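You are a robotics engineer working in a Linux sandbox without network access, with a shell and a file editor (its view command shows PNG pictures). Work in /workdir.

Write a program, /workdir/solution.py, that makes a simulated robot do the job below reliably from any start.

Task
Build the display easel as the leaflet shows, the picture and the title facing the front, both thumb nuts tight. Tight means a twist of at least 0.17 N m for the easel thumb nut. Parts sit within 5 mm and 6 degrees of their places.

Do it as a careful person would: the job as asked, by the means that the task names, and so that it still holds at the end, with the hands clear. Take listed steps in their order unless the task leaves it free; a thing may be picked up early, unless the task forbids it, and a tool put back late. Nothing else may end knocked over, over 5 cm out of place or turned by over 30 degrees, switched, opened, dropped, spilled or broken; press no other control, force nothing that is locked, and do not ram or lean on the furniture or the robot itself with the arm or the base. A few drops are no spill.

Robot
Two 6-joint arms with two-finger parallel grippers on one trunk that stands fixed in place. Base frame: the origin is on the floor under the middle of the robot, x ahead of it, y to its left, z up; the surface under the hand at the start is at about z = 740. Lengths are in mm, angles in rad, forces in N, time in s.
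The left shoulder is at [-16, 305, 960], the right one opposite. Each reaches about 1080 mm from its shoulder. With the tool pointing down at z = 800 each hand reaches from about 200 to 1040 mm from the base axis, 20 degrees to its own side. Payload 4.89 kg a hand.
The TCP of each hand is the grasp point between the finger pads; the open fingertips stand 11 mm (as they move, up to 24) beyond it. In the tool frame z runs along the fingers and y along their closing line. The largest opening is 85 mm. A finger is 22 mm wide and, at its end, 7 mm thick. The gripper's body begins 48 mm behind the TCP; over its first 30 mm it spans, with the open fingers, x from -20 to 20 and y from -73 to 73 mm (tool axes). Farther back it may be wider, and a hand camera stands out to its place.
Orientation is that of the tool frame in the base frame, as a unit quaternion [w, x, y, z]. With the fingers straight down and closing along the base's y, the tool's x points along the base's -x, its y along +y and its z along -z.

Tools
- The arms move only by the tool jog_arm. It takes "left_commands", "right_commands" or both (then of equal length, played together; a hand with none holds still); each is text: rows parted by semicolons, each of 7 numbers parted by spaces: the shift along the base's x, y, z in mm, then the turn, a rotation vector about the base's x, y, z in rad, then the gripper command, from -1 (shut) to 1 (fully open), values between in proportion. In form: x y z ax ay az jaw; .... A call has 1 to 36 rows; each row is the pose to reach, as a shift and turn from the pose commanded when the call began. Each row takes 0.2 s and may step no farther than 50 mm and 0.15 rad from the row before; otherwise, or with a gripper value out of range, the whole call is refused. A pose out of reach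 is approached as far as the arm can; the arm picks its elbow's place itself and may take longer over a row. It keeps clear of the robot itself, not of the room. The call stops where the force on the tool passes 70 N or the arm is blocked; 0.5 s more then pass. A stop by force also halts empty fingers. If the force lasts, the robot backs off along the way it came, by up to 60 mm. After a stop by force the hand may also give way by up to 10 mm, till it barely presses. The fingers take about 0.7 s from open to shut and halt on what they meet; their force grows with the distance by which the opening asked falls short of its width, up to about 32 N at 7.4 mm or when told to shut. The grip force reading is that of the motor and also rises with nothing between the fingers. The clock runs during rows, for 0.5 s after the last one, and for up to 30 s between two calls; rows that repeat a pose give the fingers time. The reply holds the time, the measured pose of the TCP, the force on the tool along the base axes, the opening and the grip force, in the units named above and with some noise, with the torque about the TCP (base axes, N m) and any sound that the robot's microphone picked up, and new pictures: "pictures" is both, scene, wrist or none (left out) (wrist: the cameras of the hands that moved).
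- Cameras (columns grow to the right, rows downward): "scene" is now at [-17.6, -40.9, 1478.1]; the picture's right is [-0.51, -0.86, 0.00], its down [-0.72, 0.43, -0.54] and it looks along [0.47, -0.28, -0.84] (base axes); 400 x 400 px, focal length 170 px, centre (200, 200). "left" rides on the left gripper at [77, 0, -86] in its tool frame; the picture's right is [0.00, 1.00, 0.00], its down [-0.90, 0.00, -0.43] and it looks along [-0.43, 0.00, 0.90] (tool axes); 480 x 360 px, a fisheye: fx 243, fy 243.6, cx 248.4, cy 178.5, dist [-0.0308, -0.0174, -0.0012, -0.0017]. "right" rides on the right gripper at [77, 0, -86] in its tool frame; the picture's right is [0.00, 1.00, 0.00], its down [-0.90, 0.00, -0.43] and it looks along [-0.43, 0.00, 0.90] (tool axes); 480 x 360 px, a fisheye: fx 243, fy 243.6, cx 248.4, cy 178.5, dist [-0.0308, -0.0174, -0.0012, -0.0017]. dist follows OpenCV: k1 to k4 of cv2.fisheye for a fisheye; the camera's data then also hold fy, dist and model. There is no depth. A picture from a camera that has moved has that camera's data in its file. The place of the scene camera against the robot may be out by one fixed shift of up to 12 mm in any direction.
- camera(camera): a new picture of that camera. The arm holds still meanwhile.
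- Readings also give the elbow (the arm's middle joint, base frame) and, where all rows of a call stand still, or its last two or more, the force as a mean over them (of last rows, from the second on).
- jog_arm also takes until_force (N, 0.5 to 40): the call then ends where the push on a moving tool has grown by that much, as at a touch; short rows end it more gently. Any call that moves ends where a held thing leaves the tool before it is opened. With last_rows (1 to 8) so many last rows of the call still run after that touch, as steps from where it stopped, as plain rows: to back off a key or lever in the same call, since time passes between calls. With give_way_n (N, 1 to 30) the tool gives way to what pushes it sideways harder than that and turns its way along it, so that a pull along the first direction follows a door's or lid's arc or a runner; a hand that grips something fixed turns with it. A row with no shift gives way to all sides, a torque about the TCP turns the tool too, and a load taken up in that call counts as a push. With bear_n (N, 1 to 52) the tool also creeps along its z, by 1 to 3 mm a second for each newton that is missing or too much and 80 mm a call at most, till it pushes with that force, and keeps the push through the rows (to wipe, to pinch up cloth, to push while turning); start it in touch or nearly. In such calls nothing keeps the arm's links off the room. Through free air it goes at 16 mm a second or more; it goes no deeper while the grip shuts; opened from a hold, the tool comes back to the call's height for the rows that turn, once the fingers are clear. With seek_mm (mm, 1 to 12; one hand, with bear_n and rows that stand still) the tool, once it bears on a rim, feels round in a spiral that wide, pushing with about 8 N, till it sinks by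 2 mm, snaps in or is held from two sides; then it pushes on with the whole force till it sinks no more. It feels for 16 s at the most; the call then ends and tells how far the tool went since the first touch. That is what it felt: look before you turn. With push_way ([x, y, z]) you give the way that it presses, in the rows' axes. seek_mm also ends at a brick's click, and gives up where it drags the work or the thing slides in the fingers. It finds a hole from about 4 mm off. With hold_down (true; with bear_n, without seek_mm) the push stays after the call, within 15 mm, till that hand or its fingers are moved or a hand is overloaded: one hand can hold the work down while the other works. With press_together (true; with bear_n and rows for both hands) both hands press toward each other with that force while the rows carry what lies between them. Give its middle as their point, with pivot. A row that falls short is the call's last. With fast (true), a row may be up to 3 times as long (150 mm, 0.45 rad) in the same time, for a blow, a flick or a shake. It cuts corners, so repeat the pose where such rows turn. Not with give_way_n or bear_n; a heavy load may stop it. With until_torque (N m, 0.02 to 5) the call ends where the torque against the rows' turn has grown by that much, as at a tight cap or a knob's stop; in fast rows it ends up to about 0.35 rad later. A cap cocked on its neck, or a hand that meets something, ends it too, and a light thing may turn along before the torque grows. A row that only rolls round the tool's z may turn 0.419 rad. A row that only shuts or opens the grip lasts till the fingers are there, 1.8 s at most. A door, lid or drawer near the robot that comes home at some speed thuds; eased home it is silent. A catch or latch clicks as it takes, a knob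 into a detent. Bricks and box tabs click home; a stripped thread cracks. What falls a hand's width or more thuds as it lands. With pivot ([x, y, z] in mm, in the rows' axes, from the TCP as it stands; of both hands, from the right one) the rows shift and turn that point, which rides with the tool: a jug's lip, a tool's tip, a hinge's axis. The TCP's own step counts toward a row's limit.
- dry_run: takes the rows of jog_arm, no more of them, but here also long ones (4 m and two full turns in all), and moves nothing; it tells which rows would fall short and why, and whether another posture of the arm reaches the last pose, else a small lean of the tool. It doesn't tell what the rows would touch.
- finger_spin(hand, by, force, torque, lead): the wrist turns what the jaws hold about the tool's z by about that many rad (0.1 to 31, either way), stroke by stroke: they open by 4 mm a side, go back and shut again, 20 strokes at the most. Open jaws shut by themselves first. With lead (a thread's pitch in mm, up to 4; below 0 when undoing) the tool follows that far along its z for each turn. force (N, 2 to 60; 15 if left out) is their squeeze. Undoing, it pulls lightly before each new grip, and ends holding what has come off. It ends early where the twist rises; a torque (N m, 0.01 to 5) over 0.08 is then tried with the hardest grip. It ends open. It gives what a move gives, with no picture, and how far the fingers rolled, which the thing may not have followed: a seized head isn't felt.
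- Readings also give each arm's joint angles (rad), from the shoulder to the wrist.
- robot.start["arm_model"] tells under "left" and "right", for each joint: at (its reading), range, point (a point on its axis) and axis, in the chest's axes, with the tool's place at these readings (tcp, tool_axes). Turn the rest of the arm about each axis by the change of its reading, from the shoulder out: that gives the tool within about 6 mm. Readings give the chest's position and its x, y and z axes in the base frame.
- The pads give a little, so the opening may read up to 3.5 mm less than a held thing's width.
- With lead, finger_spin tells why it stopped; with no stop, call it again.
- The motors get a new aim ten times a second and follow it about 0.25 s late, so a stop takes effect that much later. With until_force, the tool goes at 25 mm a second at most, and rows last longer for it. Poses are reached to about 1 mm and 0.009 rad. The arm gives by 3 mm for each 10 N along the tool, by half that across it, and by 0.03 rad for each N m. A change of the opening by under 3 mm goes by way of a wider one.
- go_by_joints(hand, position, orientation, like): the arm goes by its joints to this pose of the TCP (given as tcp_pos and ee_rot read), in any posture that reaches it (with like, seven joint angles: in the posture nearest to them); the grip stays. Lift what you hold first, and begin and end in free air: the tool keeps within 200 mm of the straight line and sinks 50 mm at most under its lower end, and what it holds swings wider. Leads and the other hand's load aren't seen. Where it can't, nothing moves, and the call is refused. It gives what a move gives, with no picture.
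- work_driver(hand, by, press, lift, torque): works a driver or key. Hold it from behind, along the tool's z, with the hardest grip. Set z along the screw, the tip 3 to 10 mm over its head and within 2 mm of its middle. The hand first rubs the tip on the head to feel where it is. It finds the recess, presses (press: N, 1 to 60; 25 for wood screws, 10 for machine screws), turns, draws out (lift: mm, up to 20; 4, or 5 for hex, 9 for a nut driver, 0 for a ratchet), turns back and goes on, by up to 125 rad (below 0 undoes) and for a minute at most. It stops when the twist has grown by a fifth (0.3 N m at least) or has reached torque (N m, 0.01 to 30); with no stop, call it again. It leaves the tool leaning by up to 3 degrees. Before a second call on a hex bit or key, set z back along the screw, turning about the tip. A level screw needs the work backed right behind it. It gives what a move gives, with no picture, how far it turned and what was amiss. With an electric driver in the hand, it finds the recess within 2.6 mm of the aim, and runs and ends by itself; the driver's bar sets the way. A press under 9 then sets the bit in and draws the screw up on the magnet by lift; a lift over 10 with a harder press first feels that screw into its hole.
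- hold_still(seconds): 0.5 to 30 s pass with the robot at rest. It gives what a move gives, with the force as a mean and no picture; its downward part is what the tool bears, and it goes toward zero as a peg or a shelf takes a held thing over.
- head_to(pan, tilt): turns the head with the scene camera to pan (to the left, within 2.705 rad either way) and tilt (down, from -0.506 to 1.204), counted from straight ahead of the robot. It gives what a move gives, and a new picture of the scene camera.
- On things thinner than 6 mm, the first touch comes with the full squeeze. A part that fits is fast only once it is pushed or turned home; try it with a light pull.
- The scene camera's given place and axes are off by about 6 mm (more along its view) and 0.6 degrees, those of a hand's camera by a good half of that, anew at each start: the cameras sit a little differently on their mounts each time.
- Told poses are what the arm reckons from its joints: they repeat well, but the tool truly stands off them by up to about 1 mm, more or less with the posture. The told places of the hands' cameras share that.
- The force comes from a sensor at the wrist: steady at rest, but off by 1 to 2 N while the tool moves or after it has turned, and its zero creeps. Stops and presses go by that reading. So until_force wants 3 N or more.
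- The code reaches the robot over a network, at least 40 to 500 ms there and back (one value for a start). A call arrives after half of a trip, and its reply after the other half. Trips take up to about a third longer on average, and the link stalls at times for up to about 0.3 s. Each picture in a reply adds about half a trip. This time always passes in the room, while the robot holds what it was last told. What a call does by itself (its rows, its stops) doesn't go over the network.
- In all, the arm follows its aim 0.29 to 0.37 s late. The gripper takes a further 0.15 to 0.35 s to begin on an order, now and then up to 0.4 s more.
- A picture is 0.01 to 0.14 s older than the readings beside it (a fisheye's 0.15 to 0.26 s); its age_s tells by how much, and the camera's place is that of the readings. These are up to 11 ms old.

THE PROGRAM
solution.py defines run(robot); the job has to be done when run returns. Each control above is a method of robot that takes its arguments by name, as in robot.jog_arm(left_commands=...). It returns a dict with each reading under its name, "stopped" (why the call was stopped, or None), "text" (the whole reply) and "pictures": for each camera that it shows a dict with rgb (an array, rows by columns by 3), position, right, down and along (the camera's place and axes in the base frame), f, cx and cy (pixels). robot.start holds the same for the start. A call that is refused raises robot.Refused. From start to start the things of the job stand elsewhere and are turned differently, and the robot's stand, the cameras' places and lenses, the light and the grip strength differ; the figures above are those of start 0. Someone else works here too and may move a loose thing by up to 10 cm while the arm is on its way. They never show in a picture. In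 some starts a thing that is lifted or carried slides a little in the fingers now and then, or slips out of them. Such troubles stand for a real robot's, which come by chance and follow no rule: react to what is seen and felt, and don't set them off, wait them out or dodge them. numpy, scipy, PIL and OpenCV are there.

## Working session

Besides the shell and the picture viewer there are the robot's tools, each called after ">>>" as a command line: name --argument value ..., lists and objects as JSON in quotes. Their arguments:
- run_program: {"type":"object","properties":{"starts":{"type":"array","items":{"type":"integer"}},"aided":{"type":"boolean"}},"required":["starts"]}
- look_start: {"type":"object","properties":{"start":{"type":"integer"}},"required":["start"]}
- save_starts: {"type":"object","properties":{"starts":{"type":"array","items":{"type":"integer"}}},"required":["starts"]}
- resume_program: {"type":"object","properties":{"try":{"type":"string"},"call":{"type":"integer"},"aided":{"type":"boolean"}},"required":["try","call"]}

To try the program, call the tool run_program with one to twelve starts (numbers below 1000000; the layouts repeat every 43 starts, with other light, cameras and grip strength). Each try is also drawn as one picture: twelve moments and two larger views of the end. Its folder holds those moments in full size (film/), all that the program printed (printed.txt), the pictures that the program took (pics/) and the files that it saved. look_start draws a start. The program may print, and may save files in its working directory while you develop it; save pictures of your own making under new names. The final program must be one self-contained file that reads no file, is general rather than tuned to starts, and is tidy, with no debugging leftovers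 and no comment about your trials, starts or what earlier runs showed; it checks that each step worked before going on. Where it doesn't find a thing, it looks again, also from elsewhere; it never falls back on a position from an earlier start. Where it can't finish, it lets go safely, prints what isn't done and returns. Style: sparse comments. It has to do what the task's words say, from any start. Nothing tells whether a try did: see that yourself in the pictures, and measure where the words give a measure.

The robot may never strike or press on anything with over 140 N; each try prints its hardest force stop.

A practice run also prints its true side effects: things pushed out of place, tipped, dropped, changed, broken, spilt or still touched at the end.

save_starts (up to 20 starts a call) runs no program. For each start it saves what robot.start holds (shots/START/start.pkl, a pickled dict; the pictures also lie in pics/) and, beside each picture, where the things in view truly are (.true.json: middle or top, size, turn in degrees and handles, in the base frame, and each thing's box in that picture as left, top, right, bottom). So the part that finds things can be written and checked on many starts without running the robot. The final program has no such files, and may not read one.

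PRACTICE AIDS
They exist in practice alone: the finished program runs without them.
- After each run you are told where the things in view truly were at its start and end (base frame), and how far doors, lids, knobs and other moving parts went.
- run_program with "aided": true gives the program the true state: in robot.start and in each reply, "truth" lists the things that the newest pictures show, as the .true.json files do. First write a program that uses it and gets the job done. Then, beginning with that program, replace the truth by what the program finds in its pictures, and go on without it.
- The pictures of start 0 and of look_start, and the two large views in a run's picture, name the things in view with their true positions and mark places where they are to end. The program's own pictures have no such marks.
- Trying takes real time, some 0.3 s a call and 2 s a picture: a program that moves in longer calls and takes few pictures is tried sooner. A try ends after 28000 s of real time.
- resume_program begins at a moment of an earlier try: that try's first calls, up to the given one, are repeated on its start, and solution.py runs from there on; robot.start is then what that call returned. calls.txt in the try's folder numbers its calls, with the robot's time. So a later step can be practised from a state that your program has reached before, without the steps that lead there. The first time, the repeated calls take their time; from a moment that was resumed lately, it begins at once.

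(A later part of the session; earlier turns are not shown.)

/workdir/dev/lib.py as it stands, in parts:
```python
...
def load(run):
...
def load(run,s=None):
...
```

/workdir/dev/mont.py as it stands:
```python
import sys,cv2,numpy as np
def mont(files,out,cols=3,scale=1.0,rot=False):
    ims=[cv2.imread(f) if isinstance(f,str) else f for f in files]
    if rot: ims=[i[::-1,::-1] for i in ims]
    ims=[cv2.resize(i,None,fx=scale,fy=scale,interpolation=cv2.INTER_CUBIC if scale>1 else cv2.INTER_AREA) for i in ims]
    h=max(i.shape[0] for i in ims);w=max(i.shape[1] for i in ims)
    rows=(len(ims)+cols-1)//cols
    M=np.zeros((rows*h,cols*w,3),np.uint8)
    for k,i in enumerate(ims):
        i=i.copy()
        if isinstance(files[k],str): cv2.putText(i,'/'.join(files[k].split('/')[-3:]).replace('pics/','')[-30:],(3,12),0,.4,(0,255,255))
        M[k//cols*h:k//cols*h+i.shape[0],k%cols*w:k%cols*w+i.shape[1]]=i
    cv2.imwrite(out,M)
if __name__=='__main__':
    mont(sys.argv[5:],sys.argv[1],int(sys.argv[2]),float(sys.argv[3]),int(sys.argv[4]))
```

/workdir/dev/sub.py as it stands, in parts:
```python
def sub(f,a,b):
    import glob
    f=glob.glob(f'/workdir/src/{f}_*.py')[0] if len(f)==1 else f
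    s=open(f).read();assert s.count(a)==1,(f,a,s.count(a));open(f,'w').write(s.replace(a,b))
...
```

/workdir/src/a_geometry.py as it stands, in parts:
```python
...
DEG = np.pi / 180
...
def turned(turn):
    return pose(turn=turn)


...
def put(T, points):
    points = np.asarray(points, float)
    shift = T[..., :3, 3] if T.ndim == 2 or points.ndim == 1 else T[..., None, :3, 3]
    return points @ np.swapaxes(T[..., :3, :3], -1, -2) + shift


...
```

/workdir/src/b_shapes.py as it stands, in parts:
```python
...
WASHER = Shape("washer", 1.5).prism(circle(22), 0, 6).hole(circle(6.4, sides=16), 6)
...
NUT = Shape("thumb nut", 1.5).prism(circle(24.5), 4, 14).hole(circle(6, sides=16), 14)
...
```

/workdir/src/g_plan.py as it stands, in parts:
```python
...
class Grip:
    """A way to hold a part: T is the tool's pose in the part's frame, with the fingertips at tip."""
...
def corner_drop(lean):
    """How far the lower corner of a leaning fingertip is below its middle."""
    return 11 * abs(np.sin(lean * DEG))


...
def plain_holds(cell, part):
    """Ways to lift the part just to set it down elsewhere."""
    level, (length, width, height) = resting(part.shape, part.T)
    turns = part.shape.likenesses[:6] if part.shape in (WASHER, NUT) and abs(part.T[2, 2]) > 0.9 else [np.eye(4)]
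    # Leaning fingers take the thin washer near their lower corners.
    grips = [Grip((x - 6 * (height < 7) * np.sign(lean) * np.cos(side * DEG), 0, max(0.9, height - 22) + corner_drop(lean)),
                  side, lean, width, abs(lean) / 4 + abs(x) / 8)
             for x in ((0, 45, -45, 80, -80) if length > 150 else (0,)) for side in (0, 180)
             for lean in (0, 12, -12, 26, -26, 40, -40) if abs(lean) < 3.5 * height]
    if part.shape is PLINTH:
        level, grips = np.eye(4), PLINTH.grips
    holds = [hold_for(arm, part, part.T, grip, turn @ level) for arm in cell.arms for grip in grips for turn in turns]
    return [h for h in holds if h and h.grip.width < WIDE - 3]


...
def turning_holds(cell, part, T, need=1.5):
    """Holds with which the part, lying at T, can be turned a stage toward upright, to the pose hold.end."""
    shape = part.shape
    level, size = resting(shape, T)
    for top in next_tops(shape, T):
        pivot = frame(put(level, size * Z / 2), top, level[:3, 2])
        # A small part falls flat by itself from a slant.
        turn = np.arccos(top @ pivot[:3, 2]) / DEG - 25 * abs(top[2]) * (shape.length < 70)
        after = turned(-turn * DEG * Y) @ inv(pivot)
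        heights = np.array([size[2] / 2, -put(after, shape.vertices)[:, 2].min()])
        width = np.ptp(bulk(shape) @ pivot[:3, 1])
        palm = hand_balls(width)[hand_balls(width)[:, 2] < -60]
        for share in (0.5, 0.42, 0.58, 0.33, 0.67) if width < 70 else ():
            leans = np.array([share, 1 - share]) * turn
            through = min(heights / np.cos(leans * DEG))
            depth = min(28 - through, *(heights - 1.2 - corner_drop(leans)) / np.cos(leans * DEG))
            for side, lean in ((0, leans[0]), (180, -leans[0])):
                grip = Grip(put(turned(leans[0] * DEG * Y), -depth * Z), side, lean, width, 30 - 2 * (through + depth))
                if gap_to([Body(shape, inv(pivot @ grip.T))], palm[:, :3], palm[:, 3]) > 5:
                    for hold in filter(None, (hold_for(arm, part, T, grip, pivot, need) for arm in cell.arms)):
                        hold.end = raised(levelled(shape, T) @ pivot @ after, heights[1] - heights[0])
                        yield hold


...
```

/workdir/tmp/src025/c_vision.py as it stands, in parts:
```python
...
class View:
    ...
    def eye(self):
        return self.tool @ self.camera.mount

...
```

```bash
cd /workdir; sed -n 205,330p runs/028_start119/log.txt | cut -c1-190 | grep -vE "^fallen|^stock|plinth|^site"; grep -n "def resting" -A22 src/*.py | cut -d- -f2- | head -60;  grep -n "def bulk" -A8 src/*.py; grep -n "def tip_reach" -A8 src/*.py; grep -h -A4 "^turn_over thumb" runs/02[0-7]*/log.txt | grep -E "turn_over|shut|missed" | cut -c1-150
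```

```text
turn_over thumb nut right [ 0.  0. -1.] [-0.  1. -0.] [ 17.8 -53.    5.3]
confirm #399 thumb nut [-0.3  0.4 -0. ] 0.90 42 q 0.78/20 true[ 0.3 -0.7 -0. ] y-69 t180
 shut #402 r [687.4 -21.3 762.6] w 0.0 F [-0.1, -0.1, 0.8] M [-0.05, 0.06, -0.02]
 missed 0.2968933104753377 13.472853239094379
TROUBLE the fingers missed the thumb nut #404
turn_over thumb nut left [ 0.  0. -1.] [ 0.  1. -0.] [53.  17.8  5.4]
confirm #418 thumb nut [ 0.1  0.3 -0. ] 0.84 45 q 0.76/21 
 shut #422 l [690.7 -18.  762.2] w 0.0 F [0.0, 0.1, -0.6] M [0.05, -0.04, -0.01]
 missed 0.25219826459181194 11.895403025882684
TROUBLE the fingers missed the thumb nut #424
turn_over thumb nut left [ 0.  0. -1.] [ 0.  1. -0.] [ 35.4 -35.3   5.3]
confirm #438 thumb nut [-0.5  0.3 -0. ] 0.93 40 q 0.81/20 true[ 0.3 -0.2  0. ] y-69 t180
 shut #444 l [698.7 -10.4 765. ] w 0.0 F [-0.2, 0.2, 0.2] M [-0.04, 0.0, -0.02]
 missed 0.0 3.0
TROUBLE the fingers missed the thumb nut #446
turn_over thumb nut left [ 0. -0. -1.] [ 0.  1. -0.] [ 35.4 -35.3   5.2]
confirm #459 thumb nut [-0.1  0.5 -0. ] 0.84 41 q 0.78/20 true[-0.3 -0.1  0.1] y-70 t180
 shut #464 l [706.5  -3.8 765.3] w 0.0 F [-0.2, 0.4, 1.0] M [-0.09, 0.01, -0.09]
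 missed 0.3333333332222222 3.0
TROUBLE the fingers missed the thumb nut #466
turn_over thumb nut left [-0. -0. -1.] [ 0.  1. -0.] [ 17.8 -53.    5.2]
confirm #480 thumb nut [-0.1  0.3 -0. ] 1.00 54 q 0.87/31 true[-0.4  0.1  0.1] y-83 t180
TROUBLE stopped in row 3 (left hand): the held thing left the tool; the commanded pose is now the measured one #486
rearrange thumb nut right carry [ 17.7 -17.7  -0. ] [ 0. -0. -0.]
confirm #500 thumb nut [ 0.5  0.3 -0. ] 0.82 51 q 0.75/23 true[-0.1  0.1  0. ] y89 t180
 shut #504 r [739.7  22.3 767.2] w 23.2 F [-0.4, 0.2, -0.3] M [0.01, -0.09, -0.02]
 down #508 r [756.1   4.9 767. ] w 23.2 F [-0.4, 0.0, 4.4] M [-0.06, 0.1, 0.03]
turn_over thumb nut left [ 0.  0. -1.] [ 0.  1. -0.] [ 17.7 -17.7   5.3]
confirm #514 thumb nut [-0.7  0.9 -0. ] 0.78 44 q 0.73/19 true[ 0.3 -0.2 -0. ] y81 t180
 shut #518 l [735.  -10.  763.1] w 0.0 F [-0.9, -0.7, -0.1] M [0.06, -0.07, -0.02]
 missed 0.828145607601149 16.095005165944663
TROUBLE the fingers missed the thumb nut #520
turn_over thumb nut left [-0. -0. -1.] [ 0.  1. -0.] [ 17.7 -17.7   5.3]
confirm #533 thumb nut [-0.1  0.3 -0. ] 0.78 44 q 0.73/19 true[-0.1 -0.5  0. ] y77 t180
 shut #537 l [738.9  -7.9 762.6] w 0.0 F [-0.2, 0.0, 0.3] M [-0.01, 0.0, -0.02]
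 missed 0.3351872234723942 14.917036359163639
TROUBLE the fingers missed the thumb nut #539
turn_over thumb nut left [-0. -0. -1.] [ 0.  1. -0.] [-0.   0.   5.3]
confirm #552 thumb nut [-0.4  0.2 -0. ] 0.83 44 q 0.76/20 
 shut #556 l [742.9  -4.5 763. ] w 0.0 F [0.1, -0.5, 0.1] M [0.03, -0.01, 0.05]
 missed 0.4210733349419867 14.249299354008194
TROUBLE the fingers missed the thumb nut #558
turn_over thumb nut left [-0. -0. -1.] [ 0.  1. -0.] [-0.   0.   5.3]
confirm #572 thumb nut [-0.1  0.6 -0. ] 0.81 44 q 0.75/20 
 shut #575 l [746.8  -1.7 762.3] w 0.0 F [0.2, 0.0, -0.2] M [0.01, 0.0, 0.02]
 missed 0.28009222900662323 14.281010272603176
TROUBLE the fingers missed the thumb nut #577
turn_over thumb nut left [-0. -0. -1.] [ 0.  1. -0.] [-0.   0.   5.4]
confirm #591 thumb nut [-0.3  0.  -0. ] 0.79 44 q 0.73/19 true[-0.3 -0.6 -0.1] y79 t180
 shut #597 l [752.    0.6 762.6] w 0.0 F [0.1, 0.1, 0.3] M [-0.03, 0.06, 0.04]
 missed 0.1682485744470607 11.887173525271383
TROUBLE the fingers missed the thumb nut #599
turn_over thumb nut left [-0.  0. -1.] [ 0. -1. -0.] [-0.   0.   5.3]
confirm #612 thumb nut [-0.3  0.6 -0.1] 0.82 64 q 0.77/30 
 shut #615 l [783.9  31.5 767.5] w 24.8 F [-0.8, 0.2, -0.4] M [-0.02, -0.06, 0.06]
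 down #620 l [761.1   7.7 764.4] w 24.8 F [0.4, 0.0, 0.3] M [0.04, 0.01, 0.05] stopped in row 17 (left hand): touch
turn_over thumb nut left [-0. -1. -0.] [-0.  -0.4  0.9] [-35.3 -35.4  -3.2]
confirm #623 thumb nut [ 3.4 -2.7 -0.1] 0.90 49 q 0.78/24 true[-0.6  0.2 -0.5] y-1 t90
 shut #627 l [786.   27.4 772.5] w 23.2 F [-0.6, -0.3, 0.7] M [0.07, -0.13, 0.03]
 down #631 l [730.1 -22.3 767.9] w 23.2 F [0.4, 0.8, 1.0] M [-0.12, 0.01, -0.05] stopped in row 17 (left hand): touch
rearrange thumb nut right carry [-123.7  -17.9   -0. ] [ 0. -0. -0.]
confirm #637 thumb nut [-0.5  0.6 -0. ] 0.95 40 q 0.89/23 true[0.2 0.6 0. ] y-68 t0
 shut #641 r [737.7 -14.5 764.5] w 24.8 F [0.4, -0.8, 0.0] M [0.09, 0.06, 0.01]
 STOP #642 r [737.5 -14.5 800. ] w 0.0 F [0.1, -0.1, 0.1] M [0.0, -0.01, 0.01] stopped in row 8 (right hand): the held thing left the tool; the commanded pose is now the measured one
TROUBLE the thumb nut slipped out of the fingers #643
Traceback (most recent call last):
  File "solution.py", line 2267, in run
    persist(cell, *jobs[0])
    ~~~~~~~^^^^^^^^^^^^^^^^
  File "solution.py", line 2235, in persist
    raise Stuck(f"the {name} could not be put in its place")
<run_path>.Stuck: the left thumb nut could not be put in its place

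GIVE UP the left thumb nut could not be put in its place
== 14 end call 643 t 2025.3
src/e_find.py:171:def resting(shape, T):
172-    """A frame on a part that lies at T, under its main body with z up and x along it; and that body's size there."""
173-    up = max(shape.tops, key=lambda top: top @ T[2, :3])
174-    along = max((a for a in (X, Y, Z) if abs(a @ up) < 0.1), key=lambda a: a @ (shape.high - shape.low))
175-    level = frame(0 * X, along, up)
176-    points = bulk(shape) @ level[:3, :3]
177-    size = np.ptp(points, axis=0)
178-    return level @ pose(points.min(0) + size * [0.5, 0.5, 0]), size
179-
180-
181-def levelled(shape, T):
182-    """The pose in which a part at T would come to lie on the table."""
183-    level = T @ resting(shape, T)[0]
184-    return frame([*level[:2, 3], TABLE_HEIGHT], level[:3, 0], Z) @ inv(level) @ T
185-
186-
187-def end_for_end(body):
188-    level = resting(body.shape, body.T)[0]
189-    return Body(body.shape, body.T @ level @ turned(np.pi * Z) @ inv(level))
190-
191-
192-def level_pivot(body):
193-    return inv(body.T) @ pose(body.middle)
src/e_find.py:166:def bulk(shape):
src/e_find.py-167-    """The corners of a part's main body."""
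src/e_find.py-168-    return shape.vertices if shape is NUT else shape.solids[0]
src/e_find.py-169-
src/e_find.py-170-
src/e_find.py-171-def resting(shape, T):
src/e_find.py-172-    """A frame on a part that lies at T, under its main body with z up and x along it; and that body's size there."""
src/e_find.py-173-    up = max(shape.tops, key=lambda top: top @ T[2, :3])
src/e_find.py-174-    along = max((a for a in (X, Y, Z) if abs(a @ up) < 0.1), key=lambda a: a @ (shape.high - shape.low))
src/c_vision.py:10:def tip_reach(opening):
src/c_vision.py-11-    """How far the fingertips stand beyond the TCP."""
src/c_vision.py-12-    return np.sqrt(57.5 ** 2 - (opening / 2 - 5.6) ** 2) - 33
src/c_vision.py-13-
src/c_vision.py-14-
src/c_vision.py-15-def gripper_knee(opening):
src/c_vision.py-16-    """Where the outer linkage of a finger bends, as the tool's y and z."""
src/c_vision.py-17-    angle = 0.68 - 0.8 * opening / 85.2
src/c_vision.py-18-    return 30.6 + 31.7 * np.cos(angle), -83.5 + 31.7 * np.sin(angle)
turn_over thumb nut right [ 0.  0. -1.] [-1.  0. -0.] [-0.  -0.   5.9]
 shut #253 r [ 439.8 -604.5  767.3] w 23.5 F [0.2, -0.3, 3.5] M [0.01, 0.08, -0.03]
turn_over thumb nut right [ 0.  0. -1.] [-0.  1. -0.] [-0.  -0.   5.5]
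turn_over thumb nut right [ 0.  0. -1.] [ 0.  1. -0.] [-0.  -0.   5.5]
turn_over thumb nut right [-0.  0. -1.] [ 0.  1. -0.] [-0.   0.   5.7]
 shut #295 r [ 445.8 -635.   766.3] w 23.5 F [-0.2, 0.1, 0.2] M [-0.03, -0.01, 0.0]
turn_over thumb nut right [-0.  1. -0.] [0.  0.4 0.9] [ 0.   0.  -3.2]
 shut #308 r [ 448.4 -637.1  768.5] w 23.2 F [0.3, -0.6, 0.2] M [0.09, 0.04, 0.06]
turn_over thumb nut right [-0.  0. -1.] [-0. -1. -0.] [-0.  -0.   5.6]
 shut #317 r [ 587.2 -142.3  767.8] w 23.7 F [0.4, -0.2, 1.9] M [0.08, -0.04, -0.01]
turn_over thumb nut right [-0. -1. -0.] [ 0.  -0.4  0.9] [-0.  -0.  -3.2]
 shut #331 r [ 582.6 -143.6  774.1] w 23.1 F [0.0, 0.1, 0.2] M [0.01, -0.01, 0.0]
turn_over thumb nut right [0. 1. 0.] [-0.   0.4  0.9] [ 0.   0.  -3.1]
 shut #348 r [ 584.9 -144.2  774.2] w 23.1 F [0.4, 0.4, -0.1] M [-0.08, 0.04, 0.0]
turn_over thumb nut right [-0. -0. -1.] [ 1.  0. -0.] [ -0.1 -25.    5.8]
 shut #315 r [ 436.9 -409.7  765.8] w 23.1 F [0.2, -0.1, 0.7] M [-0.02, 0.02, 0.04]
turn_over thumb nut right [ 1.  0. -0.] [0.4 0.  0.9] [ 0.   0.  -3.2]
 shut #329 r [ 436.8 -428.5  767.7] w 23.1 F [0.0, 0.0, 0.7] M [-0.07, -0.01, 0.01]
turn_over thumb nut right [ 0.  1. -0.] [0.  0.4 0.9] [ 0. -0. -3.]
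 shut #352 r [ 744.8 -224.5  774.7] w 23.3 F [-0.6, 0.0, 0.1] M [0.0, -0.06, 0.0]
```

```bash
cd /workdir/dev; cat sub.py; python3 - <<'P'
from sub import *
sub('g','''            depth = min(28 - through, *(heights - 1.2 - corner_drop(leans)) / np.cos(leans * DEG))
''','''            # The fingertips go as deep as the table allows both before and after the turn.
            depths, slopes = (heights - 1.2 - corner_drop(leans)) / np.cos(leans * DEG), np.tan(leans * DEG) * [1, -1]
            aside = np.clip((depths[1] - depths[0]) / np.ptp(slopes), -5, 5)
            depth = min(28 - through, *(depths + aside * slopes))
            tip = put(turned(leans[0] * DEG * Y), (-aside, 0, -depth))
''')
sub('g','Grip(put(turned(leans[0] * DEG * Y), -depth * Z), side, lean, width,','Grip(tip, side, lean, width,')
sub('g','''    turns = part.shape.likenesses[:6] if part.shape in (WASHER, NUT) and abs(part.T[2, 2]) > 0.9 else [np.eye(4)]
    # Leaning fingers take the thin washer near their lower corners.
    grips = [Grip((x - 6 * (height < 7) * np.sign''','''    disc = part.shape in (WASHER, NUT) and abs(part.T[2, 2]) > 0.9
    turns = part.shape.likenesses[:6] if disc else [np.eye(4)]
    # Leaning fingers take a disc near their lower corners.
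    grips = [Grip((x - 6 * disc * np.sign''')
P
cd ..; for s in 124 126; do echo ---- $s; grep -nE "TROUBLE|SLID|SLIP|STOP|FORCED|fallen|turn_over|stand_up|rearr|missed|^==" runs/028_start$s/log.txt | cut -c1-170 | head -40; done; grep -n -B6 -A6 "TROUBLE the hand met" runs/028_start127/log.txt | cut -c1-170
```

```text
def sub(f,a,b):
    import glob
    f=glob.glob(f'/workdir/src/{f}_*.py')[0] if len(f)==1 else f
    s=open(f).read();assert s.count(a)==1,(f,a,s.count(a));open(f,'w').write(s.replace(a,b))
def cut(f,a,b,new):
    import glob
    f=glob.glob(f'/workdir/src/{f}_*.py')[0];s=open(f).read();i=s.index(a);j=s.index(b,i) if b else len(s);open(f,'w').write(s[:i]+new+s[j:])
---- 124
4:== -2 plinth call 6 t 19.7
6:rearrange plinth left carry [25.   0.   1.1] [ 0. -0. -0.]
11:== -1 small parts call 19 t 76.3
12:== 0 right post call 19 t 76.3
20:== 1 left post call 35 t 129.1
23:FORCED post [ 517.1 -170.1  979.6] [-118.2   -8.4  240.1]
24:TROUBLE the post slipped out of the fingers #43
30:fallen post [ 454.7 -664.2  747.7] [-1.  0.  0.] 0.48 true[-116.3  302.4   22.9] y-88 t0
32:fallen post [ 451.9 -663.9  747.5] [-1. -0. -0.] 0.53 true[-116.5  302.5   29.2] y70 t0
34:rearrange ledge right carry [-125.    49.9    0.3] [-0. -0. 20.]
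38:rearrange washer right slide [100.   25.1   0. ] [-0.  0.  0.]
45:TROUBLE there is no way to take hold of the post #94
47:fallen post [ 454.4 -663.8  747.7] [-1.  0.  0.] 0.50 true[-116.3  302.2   22.5] y62 t0
49:fallen post [ 451.5 -663.6  747.6] [-1. -0. -0.] 0.55 true[-116.4  302.2   29.3] y60 t0
51:rearrange washer right carry [-75.1  74.9  -0. ] [-0. -0.  0.]
58:TROUBLE there is no way to take hold of the post #125
66:TROUBLE the post is not to be seen #145
68:fallen post [ 454.5 -664.3  747.7] [-1.  0.  0.] 0.50 true[-116.3  302.6   22.9] y80 t0
70:fallen post [ 451.8 -664.   747.6] [-1. -0. -0.] 0.57 true[-116.4  302.6   29.1] y62 t0
75:TROUBLE there is no way to take hold of the post #165
79:TROUBLE the post is not to be seen #174
85:fallen post [ 454.7 -664.2  747.7] [-1.  0.  0.] 0.48 true[-116.3  302.4   23.1] y-78 t0
87:fallen post [ 451.7 -663.8  747.6] [-1. -0. -0.] 0.56 true[-116.4  302.4   29. ] y46 t0
92:TROUBLE there is no way to take hold of the post #205
96:TROUBLE the post is not to be seen #214
100:TROUBLE the post is not to be seen #223
108:TROUBLE the post is not to be seen #243
112:TROUBLE the post is not to be seen #252
116:TROUBLE the post is not to be seen #261
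126:== 14 end call 261 t 1195.7
---- 126
4:== -2 plinth call 7 t 23.9
6:== -1 small parts call 8 t 43.0
7:rearrange peg left carry [ 53.  -53.    0.2] [ -0.  -0. -20.]
11:== 0 right post call 18 t 70.4
13:TROUBLE the post is not as it was #22
14:rearrange washer left carry [  88.4 -159.1    0.1] [ 0. -0.  0.]
18:rearrange peg left carry [-35.4  35.4   0.1] [ -0.  -0. -40.]
22:rearrange post right slide [-17.7  17.7   0.1] [  0.   0. -20.]
28: STOP #66 r [522.1  80.3 889.1] w 0.0 F [-0.2, -0.2, -0.5] M [-0.03, 0.0, 0.02] heard: thud stopped in row 10 (right hand): the held thing left the tool; the commanded
29:TROUBLE the post slipped out of the fingers #67
30:fallen post [474.2  60.8 747.7] [-0.  1.  0.] 0.81 true[ 0.5  0.3 -1.4] y-0 t90
31:fallen post [454.3 146.  748. ] [ 0. -1.  0.] 0.78 true[ 0.3 -0.  -1.6] y-0 t90
33:fallen post [474.   60.7 747.8] [ 0. -1. -0.] 0.87 true[-0.4 -0.2 -1.2] y-0 t90
34:fallen post [453.8 145.8 748. ] [-0. -1. -0.] 0.87 true[ 0.3  0.  -1.1] y-0 t90
39: STOP #86 r [667.7  66.  881.5] w 0.0 F [-0.5, -0.9, -3.3] M [0.27, -0.16, -0.01] stopped in row 12 (right hand): the held thing left the tool; the commanded pose is n
40:TROUBLE the post slipped out of the fingers #87
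41:fallen post [622.1 114.3 755.9] [ 0.  -1.  -0.1] 0.80 true[ 0.4 -0.  -1.1] y0 t95
42:fallen post [465.3  50.  747.7] [-1. -0.  0.] 0.69 true[-0.3 -0.  12.6] y-55 t90
44:fallen post [622.3 114.2 756.9] [-0.  -1.  -0.1] 0.82 true[ 0.3  1.  -1.2] y0 t95
45:fallen post [473.1  60.7 748.1] [ 0. -1.  0.] 0.80 true[ 0.3  0.1 -0.7] y0 t90
48:rearrange post left carry [17.1 17.8 -8.9] [ -2.   -4.6 -20. ]
60:== 1 left post call 134 t 451.4
61:rearrange post right carry [-17.7 -17.7  -0.1] [ 0.  0. -0.]
73:== 2 right peg call 160 t 520.8
83:== 3 left peg call 172 t 558.3
93:== 4 ledge call 189 t 601.5
101:== 5 picture call 206 t 650.5
104:FORCED picture [571.1 199.6 950.7] [-213.4   98.5  211. ]
105:TROUBLE the picture slipped out of the fingers #215
106:fallen picture [527.9 220.  790.4] [-0. -0.  1.] 0.66 true[ 0.  -0.1 -0.4] y0 t0
108:fallen picture [527.8 220.5 789.7] [ 0. -0.  1.] 0.63 true[-0.1 -0.5  0.3] y-0 t0
123:== 6 clamp bar call 258 t 826.3
126:FORCED clamp bar [ 663.7  -12.  1036. ] [ -0.6   9.  296.3]
127:TROUBLE the clamp bar slipped out of the fingers #266
128:fallen clamp bar [633.2 -41.  777.2] [-0. -0.  1.] 0.87 true[ 0.5 -0.9  0.8] y-0 t0
130:fallen clamp bar [633.3 -40.9 777.4] [-0. -0.  1.] 0.88 true[ 0.5 -1.   0.6] y-0 t0
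133:rearrange washer right carry [-53. -53.   0.] [-0. -0. -0.]
137:rearrange washer left carry [-35.4  35.4   0.1] [-0. -0. -0.]
141:rearrange title block right carry [-17.7 -17.7   0.1] [ -0.  -0. -20.]
145:fallen clamp bar [633.  -41.2 777.7] [-0. -0.  1.] 0.85 true[ 0.5 -0.5  0.3] y-0 t0
3-stock (15, 'MISS', [], 'FALSE', [])
4-== -2 plinth call 7 t 23.3
5-confirm #8 plinth [ 0.2  0.5 -0.1] 0.94 337 q 0.76/155 0.56/87 true[0.7 0.3 0.9] y0 t0
6-== -1 small parts call 8 t 42.7
7-rearrange washer left carry [-106.2  105.9    0.1] [-0. -0.  0.]
8-confirm #9 washer [ 0.7  0.7 -0. ] 0.86 32 q 0.81/16 true[0.7 0.1 0.2] y73 t0
9:TROUBLE the hand met something on its way down #11
10-stock (15, 'MISS', [], 'FALSE', [])
11-rearrange washer left carry [-88.5  88.2   0.1] [-0. -0. -0.]
12-confirm #18 washer [ 0.1  0.1 -0. ] 0.93 29 q 0.87/17 true[0.4 0.2 0.1] y73 t0
13- shut #22 l [728.  207.5 764.8] w 20.4 F [-0.4, 0.0, 0.2] M [-0.01, -0.06, 0.0]
14- inhand #23 SLID [-1.6 -0.   2. ] 0.1 s36 q 0.73 0.76 0.89 true[ 1.2 -0.8  2.2] y67 t1
15- down #26 l [638.6 295.4 764.7] w 20.4 F [0.0, -0.3, 1.0] M [0.04, -0.03, 0.0] stopped in row 17 (left hand): touch
```

```bash
cd /workdir/dev; cat calls.py; python3 calls.py 28 127 'range(9,13)' | cut -c1-330; python3 - <<'P'
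from lib import *
L,V,S,H=load(28,124)
for k,l in enumerate(L):
    s=l[2].get('stopped')
    if s and 'changed by as much' not in s: print(k+1,s,l[2]['right_tcp_pos'],l[2]['left_tcp_pos'])
P
sed -n 20,46p ../runs/028_start124/log.txt | cut -c1-200; sed -n 24,29p ../runs/028_start126/log.txt | cut -c1-200;  sed -n 35,40p ../runs/028_start126/log.txt | cut -c1-200; ls ../runs/028_start124 ../runs/028_start124/film
```

```text
from lib import *
L,V,S,H=load(int(sys.argv[1]),int(sys.argv[2]))
for k in eval(sys.argv[3]):
    n,kw,r=L[k-1];h='left' if 'left_commands' in kw or kw.get('hand')=='left' else 'right'
    rows=kw.get(h+'_commands','').split(';')
    print(k,n[:4],h[0],len(rows),np.array(rows[-1].split(),float).round(1),{a:b for a,b in kw.items() if 'comm' not in a and a!='pictures'},r[h+'_tcp_pos'],r[h+'_ft_force'],r[h+'_grip_width'],(r['stopped'] or '')[:70])
9 jog_ l 9 [ 54.7  68.1 -58.5  -0.    0.   -0.5  -0. ] {} [726.6, 207.3, 820.1] [-0.4, 1.1, 0.9] 42.5 
10 jog_ l 11 [  0.7   0.7 -44.    0.    0.   -0.   -0. ] {'until_force': 8} [727.2, 206.6, 791.8] [-1.2, 1.1, 1.6] 42.5 stopped in row 9 (left hand): the force on the tool changed by as much
11 jog_ l 5 [-0.5  0.2 28.2  0.   0.   0.  -0. ] {} [726.7, 207.5, 819.5] [-0.7, 0.3, -1.2] 42.5 
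12 jog_ l 13 [ 153.6 -116.7  114.4    0.    -0.     1.     1. ] {} [880.0, 90.7, 933.5] [-0.9, 2.9, 0.7] 85.1 
82 stopped in row 15 (right hand): the force on the tool passed its limit at 70 N (the readings are from after the stop); the commanded pose is now the measured one [578.8, -434.6, 766.2] [338.0, 448.3, 1268.9]
== 1 left post call 35 t 129.1
confirm #37 post [-0.2 -0.2  0.1] 0.99 162 q 0.95/121 0.81/72 true[-0.3 -0.7  0.2] y-0 t90
 shut #40 r [ 483.1 -137.2  767. ] w 16.0 F [-0.2, 0.1, 0.1] M [0.0, -0.06, 0.0]
FORCED post [ 517.1 -170.1  979.6] [-118.2   -8.4  240.1]
TROUBLE the post slipped out of the fingers #43
stock (14, 'MISS', ['post'], 'FALSE', [])
stock (14, 'MISS', ['post'], 'FALSE', [])
stock (14, 'MISS', ['post'], 'FALSE', [])
site 0.93 570 true[-0.1  0.6  0.5] y0 t0
stock (14, 'MISS', ['post'], 'FALSE', [])
fallen post [ 454.7 -664.2  747.7] [-1.  0.  0.] 0.48 true[-116.3  302.4   22.9] y-88 t0
stock (14, 'MISS', ['post', 'head rail'], 'FALSE', [('post', array([ 454.7, -664.2,  747.7]))])
fallen post [ 451.9 -663.9  747.5] [-1. -0. -0.] 0.53 true[-116.5  302.5   29.2] y70 t0
stock (14, 'MISS', ['post', 'head rail'], 'FALSE', [('picture block', array([418.,   6., 749.])), ('post', array([ 451.9, -663.9,  747.5]))])
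rearrange ledge right carry [-125.    49.9    0.3] [-0. -0. 20.]
confirm #67 ledge [ 0.5  0.2 -0.2] 0.99 345 q 0.92/213 true[ 0.4 -0.2  0.5] y-0 t0
 shut #72 r [ 504.8 -521.1  762.7] w 44.0 F [-0.4, 0.1, 0.6] M [-0.03, -0.08, 0.0]
 down #76 r [ 378.5 -470.7  762.5] w 44.0 F [-1.0, 0.3, 1.7] M [0.04, -0.26, 0.05] stopped in row 17 (right hand): touch
rearrange washer right slide [100.   25.1   0. ] [-0.  0.  0.]
confirm #79 washer [0.7 0.  0. ] 0.98 42 q 0.92/26 true[-0.1 -0.   0. ] y18 t0
 touch #81 r [ 516.4 -450.   772.4] w 3.6 F [-0.1, -0.3, 0.1] M [0.04, -0.03, 0.0] stopped in row 9 (right hand): touch
 slid #82 r [ 578.8 -434.6  766.2] w 3.6 F [-1.0, -0.8, 3.4] M [0.01, -0.02, 0.0] stops so far: 1, the hardest at 70 N stopped in row 15 (right hand): the force on the tool passed its limit at 70 N (t
stock (14, 'MISS', ['post'], 'FALSE', [])
stock (14, 'MISS', ['post'], 'FALSE', [])
stock (14, 'MISS', ['post'], 'FALSE', [])
TROUBLE there is no way to take hold of the post #94
stock (14, 'MISS', ['post'], 'FALSE', [])
 touch #54 r [454.7 121.  774.9] w 69.9 F [0.0, 0.1, 1.1] M [-0.05, 0.05, 0.01] stopped in row 9 (right hand): touch
 slid #55 r [437.1 143.7 774.7] w 70.8 F [1.9, -1.1, 6.1] M [-0.22, 0.07, 0.11]
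confirm #58 post [-0.5 -0.5  0. ] 0.99 176 q 0.95/130 0.82/85 true[-0.3 -0.1 -0.8] y0 t90
 shut #64 r [449.6  70.7 768. ] w 15.9 F [0.2, 0.2, 0.2] M [-0.01, 0.0, 0.02]
 STOP #66 r [522.1  80.3 889.1] w 0.0 F [-0.2, -0.2, -0.5] M [-0.03, 0.0, 0.02] heard: thud stopped in row 10 (right hand): the held thing left the tool; the commanded pose is now the measured one
TROUBLE the post slipped out of the fingers #67
stock (15, 'MISS', ['post'], 'FALSE', [('post', array([474. ,  60.7, 747.8])), ('thumb nut', array([ 595. , -180.3,  746.7])), ('peg', array([831.8, -48.1, 744.9]))])
confirm #79 plinth [-0.4 -0.  -0.2] 0.87 284 q 0.81/144 0.58/80 true[ 0.5 -0.   0.5] y0 t0
confirm #80 post [-0.5 -0.5 -0. ] 1.00 175 q 0.96/129 0.81/82 true[ 0.1  0.  -0.4] y-0 t90
 shut #84 r [443.8 140.1 768.3] w 15.9 F [0.2, 0.2, 0.2] M [0.02, -0.01, 0.01]
 STOP #86 r [667.7  66.  881.5] w 0.0 F [-0.5, -0.9, -3.3] M [0.27, -0.16, -0.01] stopped in row 12 (right hand): the held thing left the tool; the commanded pose is now the measured one
TROUBLE the post slipped out of the fingers #87
../runs/028_start124:
calls.txt
film
film.png
log.pkl
log.txt
pics
printed.txt
solution.py

../runs/028_start124/film:
00_0s.png
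01_50s.png
02_84s.png
03_129s.png
04_187s.png
05_272s.png
06_352s.png
07_519s.png
08_732s.png
09_960s.png
10_1076s.png
11_1210s.png
```

```bash
cd /workdir; for f in runs/02[1-8]_start*/log.txt; do grep -B1 -E "^ STOP" $f | grep -E "STOP|shut" | cut -c1-110 | sed "s|^|${f:5:12} |"; done | awk '{print $1,$2,$3,$4,$5,$6,$7,$8,$9}' | grep -B1 STOP | grep -v '^--' | head -70; sed -n 145,175p runs/028_start126/log.txt | cut -c1-150; grep -nE "TROUBLE|FORCED|fallen|stand_up|rearr|slid|touch #" runs/028_start118/log.txt | cut -c1-170 | head -40
```

```text
023_start13/ shut #253 r [ 439.8 -604.5 767.3] w
023_start13/ STOP #254 r [ 439.2 -605. 779.6] w
023_start5/l shut #24 l [506. 179.7 766.9] w 16.1
023_start5/l STOP #25 l [505.5 179.8 801.5] w 0.0
023_start5/l shut #331 r [ 582.6 -143.6 774.1] w
023_start5/l STOP #332 r [ 582.7 -143.8 809.6] w
025_start104 shut #12 r [517.5 82.2 767.5] w 15.9
025_start104 STOP #13 r [517.4 82.6 802. ] w
025_start104 shut #36 r [517.6 82. 767.7] w 15.9
025_start104 STOP #37 r [518. 82.3 802.9] w 0.0
025_start104 shut #68 r [473.1 147.7 766.6] w 15.9
025_start104 STOP #69 r [472.7 147.4 801.1] w 0.0
025_start104 shut #104 r [369.3 98.4 767.8] w 20.0
025_start104 STOP #106 r [592.3 -55.4 814. ] w
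025_start104 shut #225 r [ 616.5 -184.2 765. ]
025_start104 STOP #227 r [738.7 -75.8 978.1] w 0.0
025_start104 shut #333 r [ 682.5 -254.9 766.1] w
025_start104 STOP #335 r [ 689. -143.2 894.6] w
025_start104 shut #491 r [590. -92.8 765.9] w 64.0
025_start104 STOP #493 r [665.5 -30.2 822.9] w 52.5
025_start106 shut #49 r [ 552.4 -100.4 767.2] w
025_start106 STOP #51 r [ 563.8 -106.4 901.3] w
025_start111 shut #173 r [ 485.6 -542.8 765.1] w
025_start111 STOP #175 r [ 648.4 -357.6 976. ]
025_start112 shut #248 r [ 465.5 -480.5 766. ]
025_start112 STOP #250 r [ 607.2 -359.5 991.3] w
026_start104 shut #164 l [434.1 99.7 839.7] w 15.9
026_start104 STOP #165 l [433.9 99.7 874.3] w 0.0
027_start2/l shut #12 r [ 576.9 -182.2 767.2] w
027_start2/l STOP #14 r [ 618.6 -214.3 895.7] w
027_start7/l shut #106 l [727.6 -52.4 763.8] w 44.0
027_start7/l STOP #108 l [706.1 -14.8 885.3] w 0.0
028_start119 shut #383 l [616.7 -80.3 766. ] w
028_start119 STOP #385 l [605.9 81.9 973.8] w 0.0
028_start119 shut #641 r [737.7 -14.5 764.5] w 24.8
028_start119 STOP #642 r [737.5 -14.5 800. ] w
028_start120 shut #63 r [ 496.7 -213.6 767.9] w
028_start120 STOP #64 r [ 496.6 -213.7 802.3] w
028_start126 shut #64 r [449.6 70.7 768. ] w
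028_start126 STOP #66 r [522.1 80.3 889.1] w 0.0
028_start126 shut #84 r [443.8 140.1 768.3] w 15.9
028_start126 STOP #86 r [667.7 66. 881.5] w 0.0
028_start127 shut #159 r [803. 2.2 765.7] w 30.0
028_start127 STOP #160 r [802.9 2.4 800.5] w 0.0
fallen clamp bar [633.  -41.2 777.7] [-0. -0.  1.] 0.85 true[ 0.5 -0.5  0.3] y-0 t0
stock (15, 'MISS', [], 'FALSE', [])
fallen clamp bar [633.1 -41.  777.7] [ 0. -0.  1.] 0.87 true[ 0.6 -0.8  0.3] y-0 t0
stock (15, 'MISS', [], 'FALSE', [])
TROUBLE there is no way to take hold of the clamp bar #323
fallen clamp bar [633.2 -41.  777.1] [-0. -0.  1.] 0.84 true[ 0.5 -0.9  0.9] y-0 t0
stock (15, 'MISS', [], 'FALSE', [])
fallen clamp bar [633.3 -40.8 777.4] [-0. -0.  1.] 0.87 true[ 0.6 -1.   0.6] y-0 t0
stock (15, 'MISS', [], 'FALSE', [])
TROUBLE there is no way to take hold of the clamp bar #331
fallen clamp bar [633.  -41.2 777.6] [-0. -0.  1.] 0.84 true[ 0.5 -0.5  0.4] y-0 t0
stock (15, 'MISS', [], 'FALSE', [])
fallen clamp bar [633.1 -41.1 777.6] [-0. -0.  1.] 0.87 true[ 0.6 -0.7  0.4] y-0 t0
stock (15, 'MISS', [], 'FALSE', [])
site 0.92 302 true[ 0.2 -1.   0.3] y1 t0
fallen clamp bar [633.3 -40.9 777.1] [-0. -0.  1.] 0.83 true[ 0.6 -1.   0.9] y-0 t0
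stock (15, 'MISS', [], 'FALSE', [])
fallen clamp bar [633.2 -40.7 777.3] [-0. -0.  1.] 0.85 true[ 0.7 -1.1  0.7] y-0 t0
stock (15, 'MISS', [], 'FALSE', [])
TROUBLE there is no way to take hold of the clamp bar #349
fallen clamp bar [632.9 -41.2 777.5] [-0. -0.  1.] 0.85 true[ 0.6 -0.5  0.5] y-0 t0
stock (15, 'MISS', [], 'FALSE', [])
fallen clamp bar [633.  -41.  777.6] [-0. -0.  1.] 0.87 true[ 0.7 -0.7  0.4] y-0 t0
stock (15, 'MISS', [], 'FALSE', [])
TROUBLE there is no way to take hold of the clamp bar #357
fallen clamp bar [633.2 -41.  777.1] [-0. -0.  1.] 0.82 true[ 0.6 -0.9  0.9] y-0 t0
stock (15, 'MISS', [], 'FALSE', [])
fallen clamp bar [633.2 -40.8 777.3] [-0. -0.  1.] 0.86 true[ 0.7 -1.   0.7] y-0 t0
stock (15, 'MISS', [], 'FALSE', [])
TROUBLE there is no way to take hold of the clamp bar #365
fallen clamp bar [632.8 -41.3 777.6] [-0. -0.  1.] 0.84 true[ 0.7 -0.4  0.4] y-0 t0
6:rearrange plinth left carry [-0.   0.   0.2] [  -0.    0. -160.]
24:FORCED post [ 604.9 -163.8  924.9] [-97.2  -5.4 185.7]
25:TROUBLE the post slipped out of the fingers #47
26:fallen post [ 696.8 -186.2  748.2] [ 0. -1. -0.] 0.75 true[-0.3  0.2 -0.1] y0 t90
28:fallen post [ 697.  -186.6  748.1] [-0.  1.  0.] 0.76 true[ 0.2 -0.1 -0.5] y-0 t90
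31:rearrange post left carry [-25.3  99.9  -0.1] [ 0. -0.  0.]
46:rearrange peg right slide [-25.   -0.1   0. ] [ -0.  -0. -20.]
48: touch #105 r [ 535.9 -163.1  776.5] w 4.5 F [-0.1, 0.3, 0.6] M [-0.06, -0.04, 0.01] stopped in row 8 (right hand): touch
49: slid #106 r [ 509.7 -165.   776.2] w 0.0 F [2.8, 0.0, 5.8] M [-0.08, -0.04, -0.04]
60:rearrange peg right carry [ 0.  0. -0.] [ -0.   0. 100.]
84:FORCED picture [ 616.1  -62.3 1016.4] [-188.5   39.3  277.1]
85:TROUBLE the picture slipped out of the fingers #164
86:fallen picture [553.1 -66.4 748.5] [-0.  1. -0.] 0.68 true[-0.2 -0.5 -0.4] y0 t90
88:fallen picture [553.4 -66.5 747.8] [-0.  1.  0.] 0.70 true[-0.5  0.2 -0.4] y0 t90
92:rearrange picture right slide [-0. -0.  0.] [ 0.3 -0.1 20. ]
94: touch #180 r [552.  -71.2 775. ] w 70.5 F [-0.2, 0.7, 0.9] M [-0.08, -0.05, 0.01] stopped in row 9 (right hand): touch
95: slid #181 r [553.3 -71.2 774.6] w 70.8 F [0.6, 0.6, 5.5] M [0.01, -0.02, -0.11]
97:fallen picture [552.5 -66.9 748.2] [-0.  1.  0.] 0.75 true[ 0.5 -0.2 -0.1] y-0 t90
99:fallen picture [552.7 -67.  747.7] [-0.  1.  0.] 0.75 true[ 0.3  0.3 -0.1] y-0 t90
101:TROUBLE the picture is not as it was #193
103:rearrange picture right slide [-0. -0.  0.] [ 0. -0. 40.]
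105: touch #198 r [551.5 -72.3 774.9] w 70.5 F [-0.8, 0.1, 0.3] M [-0.01, -0.1, 0.03] stopped in row 8 (right hand): touch
106: slid #199 r [555.4 -72.1 774.7] w 70.8 F [-0.2, -0.4, 5.4] M [0.08, 0.01, -0.1]
108:fallen picture [551.3 -62.  748.4] [-0.  1. -0.] 0.71 true[ 0.7 -0.4 -0.2] y0 t90
110:fallen picture [551.6 -62.3 747.7] [-0.  1.  0.] 0.75 true[ 0.3  0.3 -0.4] y0 t90
112:TROUBLE the picture is not as it was #211
113:fallen picture [551.4 -62.  748.2] [-0.  1.  0.] 0.77 true[ 0.6 -0.2 -0.2] y0 t90
115:fallen picture [551.6 -62.1 747.8] [-0.  1.  0.] 0.74 true[ 0.4  0.2 -0.2] y0 t90
119:rearrange picture right slide [-0. -0. -0.] [ 0. -0. 20.]
121: touch #225 r [550.9 -67.  775. ] w 70.5 F [-0.1, 0.6, 0.4] M [-0.05, -0.01, 0.01] stopped in row 7 (right hand): touch
122: slid #226 r [551.8 -68.  774.7] w 70.8 F [1.2, 0.0, 6.2] M [-0.06, 0.03, -0.17]
124:fallen picture [551.2 -59.1 748.3] [-0.  1. -0.] 0.71 true[-0.2 -0.3 -0. ] y0 t90
126:fallen picture [551.4 -59.3 747.7] [-0.  1.  0.] 0.76 true[-0.5  0.3 -0.2] y0 t90
128:TROUBLE the picture is not as it was #238
130:rearrange picture right slide [-0. -0. -0.] [ 0. -0. 20.]
132: touch #242 r [550.3 -64.3 774.8] w 70.5 F [-0.6, 0.3, 0.5] M [-0.04, -0.09, 0.02] stopped in row 7 (right hand): touch
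133: slid #243 r [553.2 -64.4 774.7] w 70.8 F [-0.7, -0.9, 4.7] M [0.0, -0.13, -0.08]
135:fallen picture [551.2 -58.5 748.1] [-0.  1.  0.] 0.78 true[-0.3 -0.1 -0.5] y0 t90
137:fallen picture [551.3 -58.6 747.5] [0. 1. 0.] 0.77 true[-0.4  0.5 -0.5] y0 t90
139:TROUBLE the picture is not as it was #255
```

```bash
cd /workdir; sed -n 195,334p src/e_find.py
```

```text
def level_slack(body, height=0.3):
    return [3, 3, height, 0, 0, 0 if body.shape in (WASHER, NUT) and abs(body.T[2, 2]) > 0.9 else 0.1]


def candidates(shape, lie, maps, table, plinth, count):
    """Poses at which the part, lying that way, would cover a patch of its own hue; each with how well it would."""
    step = 2.5
    T = turned(np.multiply(lie, DEG)) @ pose(-shape.middle)
    outline = put(T, shape.vertices)
    T = raised(T, 6 * (shape is PICTURE and not any(lie)) - outline[:, 2].min())
    x, y = np.meshgrid(*[np.arange(-h, h, step) for h in TABLE.high[:2]])
    floor = put(table.T, np.stack([x, y, 0 * x], -1))
    if plinth:
        floor[(abs(put(inv(plinth.T), floor)[..., :2]) < PLINTH.high[:2]).all(2), 2] += PLINTH.high[2]
    votes, weights = 0, 0.02
    for view, hue, valid in maps:
        top = floor + 0.9 * np.ptp(outline[:, 2]) * Z + (15 if shape is PICTURE and not any(lie) else 0) * Z
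        at, sight = view.pixels(view.project(top.astype(np.float32))), view.eye[:3, 3] - top
        weight = valid[at] * (sight[..., 2] / norm(sight)) ** 4
        votes, weights = votes + weight * hue[at], weights + weight
    chart, scores = (votes / weights).astype(np.float32), []
    radius = int(norm(outline[:, :2]).max() / step) + 6
    is_round = shape in (WASHER, NUT) and lie != ON_FRONT
    yaws = np.arange(0, 1 if is_round else 360 if shape is PEG else 180, 4 if radius > 30 else 12)
    for yaw in yaws:
        mask = np.zeros((2 * radius + 1,) * 2, np.uint8)
        for block in put(turned(yaw * DEG * Z) @ T, shape.corners).reshape(-1, 8, 3)[:1 + (shape is PEG)]:
            cv2.fillConvexPoly(mask, cv2.convexHull(np.round(block[:, :2] / step * 0.97 + radius).astype(np.int32)), 1)
        ring = cv2.dilate(mask, np.ones((7, 7), np.uint8)) - mask
        scores.append(cv2.filter2D(chart, -1, mask / mask.sum() - 0.8 * ring / ring.sum(), borderType=cv2.BORDER_REPLICATE))
    score, turn, found = np.max(scores, 0), np.argmax(scores, 0), []
    while len(found) < count and score.max() > 0.2:
        at = np.unravel_index(score.argmax(), score.shape)
        found.append((score[at], pose(floor[at], (heading(table.T) + yaws[turn[at]] * DEG) * Z) @ T))
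        local = put(inv(found[-1][1]), floor * [1, 1, 0] + (floor[at][2] + 3) * Z)
        score[((local > shape.low - 8) & (local < shape.high + 8)).all(2)] = 0
    return found


def right_way(picture, views):
    """The half turns that make the picture's pose agree with the views: its back is wood and its sky is light."""
    x, z = np.meshgrid(np.linspace(-55, 55, 9), np.linspace(20, 80, 6))
    wood, sky = 0, dict.fromkeys((1, -1), 1e-6 * picture.T[:3, 2] @ (Z - Y / 2))
    for view in views:
        eye = put(inv(picture.T), view.eye[:3, 3])
        side = 1 if eye[1] > 0 else -1
        at = view.pixels(view.project(put(picture.T, np.stack([x, 8 * side + 0 * x, z], -1))))
        weights = view.clear[at] * max(0, abs(eye[1]) - 20) / norm(eye - PICTURE.middle) ** 3
        wood += side * (weights * (shows(view, LIGHT_WOOD)[at] - 0.35)).sum()
        sky[side] += (weights * view.clear[at][::-1] * np.sign(z - 50) * np.log(view.colours[at][..., 1] + 6)).sum()
    front = 1 if wood < 0 else -1
    return about(PICTURE.middle, np.pi * Z * (front > 0)) @ about(PICTURE.middle, np.pi * Y * (sky[front] < 0))


def evidence(body, views, others):
    """Edges that a fit found count for its pose and those missed against it; so do the stud and slot of a post."""
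    total = body.seen * (body.quality - 0.3)
    for view in views if body.shape is POST else ():
        eye = put(inv(body.T), view.eye[:3, 3])
        marks = [(z * Z, 7.5 * unit(np.cross(eye, Z))) for z in np.linspace(SHOULDER + 9, STUD_TIP - 4, 4)]
        if abs(unit(eye - SLOT * Z)[1]) > 0.4:
            marks += [(8 * np.sign(eye[1]) * Y + z * Z, 13 * Z) for z in (SLOT - 2, SLOT, SLOT + 2)]
        for middle, aside in marks:
            points = put(body.T, [middle, middle + aside, middle - aside])
            at = view.pixels(view.project(points))
            if view.clear[at].all() and not hidden(points[:1], view.eye[:3, 3], others, view, 0)[0]:
                here, *beside = np.log(view.data["rgb"][at] + 10.0)
                total += 8 * (min(norm(beside - here).min() / 0.4, 1) - 0.4)
    return total


def tilted(body, views, others):
    """A copy of a long part, fitted as if one end or side of it rested on something."""
    level, size = resting(body.shape, body.T)
    pivot, slack = level @ pose(size * Z / 2), [4, 4, 4, 0.15, 15 / size[0], 12 / size[0]]
    if size[1] > 50:
        pitches, rolls = np.arange(1, 6) / 6, np.arange(1, 8) / 5
        spans = {0: (28, 4), 1: (28, 4), 2: (8, 8), 5: (0.35, 0.05)}
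    else:
        pitches, rolls = np.array([8, 16, 25, 35, 47, 62]) / size[0], (0.3, 0.6)
        spans = {0: (12, 2), 1: (10, 2), 5: (0.09, 0.03)}
    tilts = np.vstack([np.outer(pitches, Y), np.outer(rolls, X)])
    starts = [pose((abs(np.sin(tilt)) @ size[[1, 0, 2]] / 2 or 14) * Z, tilt) for tilt in (*tilts, *-tilts, 0 * X)]
    best = max((search(Body(body.shape, body.T @ pivot @ start @ inv(pivot)), views, spans, slack, others,
                       pivot=pivot, tries=1) for start in starts), key=lambda b: b.quality)
    swing, before = 5 / size[0], 0.3
    spans = {0: (4, 4), 1: (6, 3), 2: (6, 3), 3: (15 / size[1], 5 / size[1]), 4: (2 * swing, swing), 5: (3 * swing, swing)}
    while before + 0.02 < best.quality < 0.8:
        before, best = best.quality, refit(best, views, spans, slack, others, pivot, 0.02)
    return best


def find(shape, count, views, table, known, plinth=None, tumbled=False):
    """Up to count parts of this shape that the views show besides the known bodies, the surest first."""
    def nearest(body):
        showing = (v for v, valid in masks if valid[v.pixels(v.project(put(body.T, shape.corners)))].any())
        return sorted(showing, key=lambda v: norm(v.eye[:3, 3] - body.middle))[:5]

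    cover = [b for b in known if b is not plinth or shape is RAIL or (shape is PICTURE and not tumbled)]
    masks = [(v, uncovered(v, cover)) for v in views]
    colours = {}
    for lie in LIES[shape][:None if tumbled else 1]:
        maps = [(v, shows(v, top_hue(shape, turned(np.multiply(lie, DEG)))), valid) for v, valid in masks]
        for colour, T in candidates(shape, lie, maps, table, plinth, count + (10 if shape is WASHER else 2)):
            bodies = [Body(shape, T)]
            if shape in LOPSIDED or lie in (ON_FRONT, ON_END):
                bodies.append(end_for_end(bodies[0]))
            if shape is PICTURE and tumbled and lie == UPRIGHT:
                bodies.append(Body(shape, levelled(shape, T)))
            for body in bodies:
                level, size = resting(shape, body.T)
                slack, swing = level_slack(body), 6 / norm(size[:2])
                spans = {0: (max(10, size[0] / 5), 2), 1: (10, 2), 5: (2 * swing * (slack[5] > 0), swing)}
                search(body, nearest(body), spans, slack, known, pivot=level, tries=2)
                colours[body] = colour
    if tumbled and shape.length > 100:
        good = [b for b in colours if b.quality > 0.72]
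        rest = [b for b in colours if colours[b] > 0.3 and resting(shape, b.T)[1][2] < 50
                and all(norm(b.middle - g.middle) > 40 for g in good)]
        for body in sorted(rest, key=colours.get)[-4:] if len(good) < count or count > 1 else ():
            colours[tilted(body, nearest(body), known)] = colours[body] - 0.06
    TRIALS.append(colours)  #D
    merits = {b: b.quality + 0.5 * colour + 0.05 * np.log(b.seen) for b, colour in colours.items()
              if b.seen > 6 and b.match > 0.42 and b.match + 0.5 * colour > 0.72}
    found = []
    for best in sorted(merits, key=merits.get, reverse=True):
        spheres, others = body_balls(best), [b for b in known + found if b.shape is not STAND]
        if len(found) < count and gap_to(others, spheres[:, :3], spheres[:, 3]) > -4:
            rivals = [b for b in merits if norm(b.middle - best.middle) < 15 and merits[b] > merits[best] - 0.15]
            if shape is POST:
                rivals = [Body(POST, b.T @ turned(roll * Z)) for b in (best, end_for_end(best))
                          for roll in (0, np.pi / 2)[:1 + tumbled]]
            body = max((fit(b, nearest(best), level_slack(b), known, pivot=level_pivot(b), reaches=(3, 2)) for b in rivals),
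                       key=lambda b: evidence(b, nearest(best), known))
            if shape is PICTURE:
                body.T = body.T @ right_way(body, views)
            found.append(body)
    return found
TRIALS = []  #D
```

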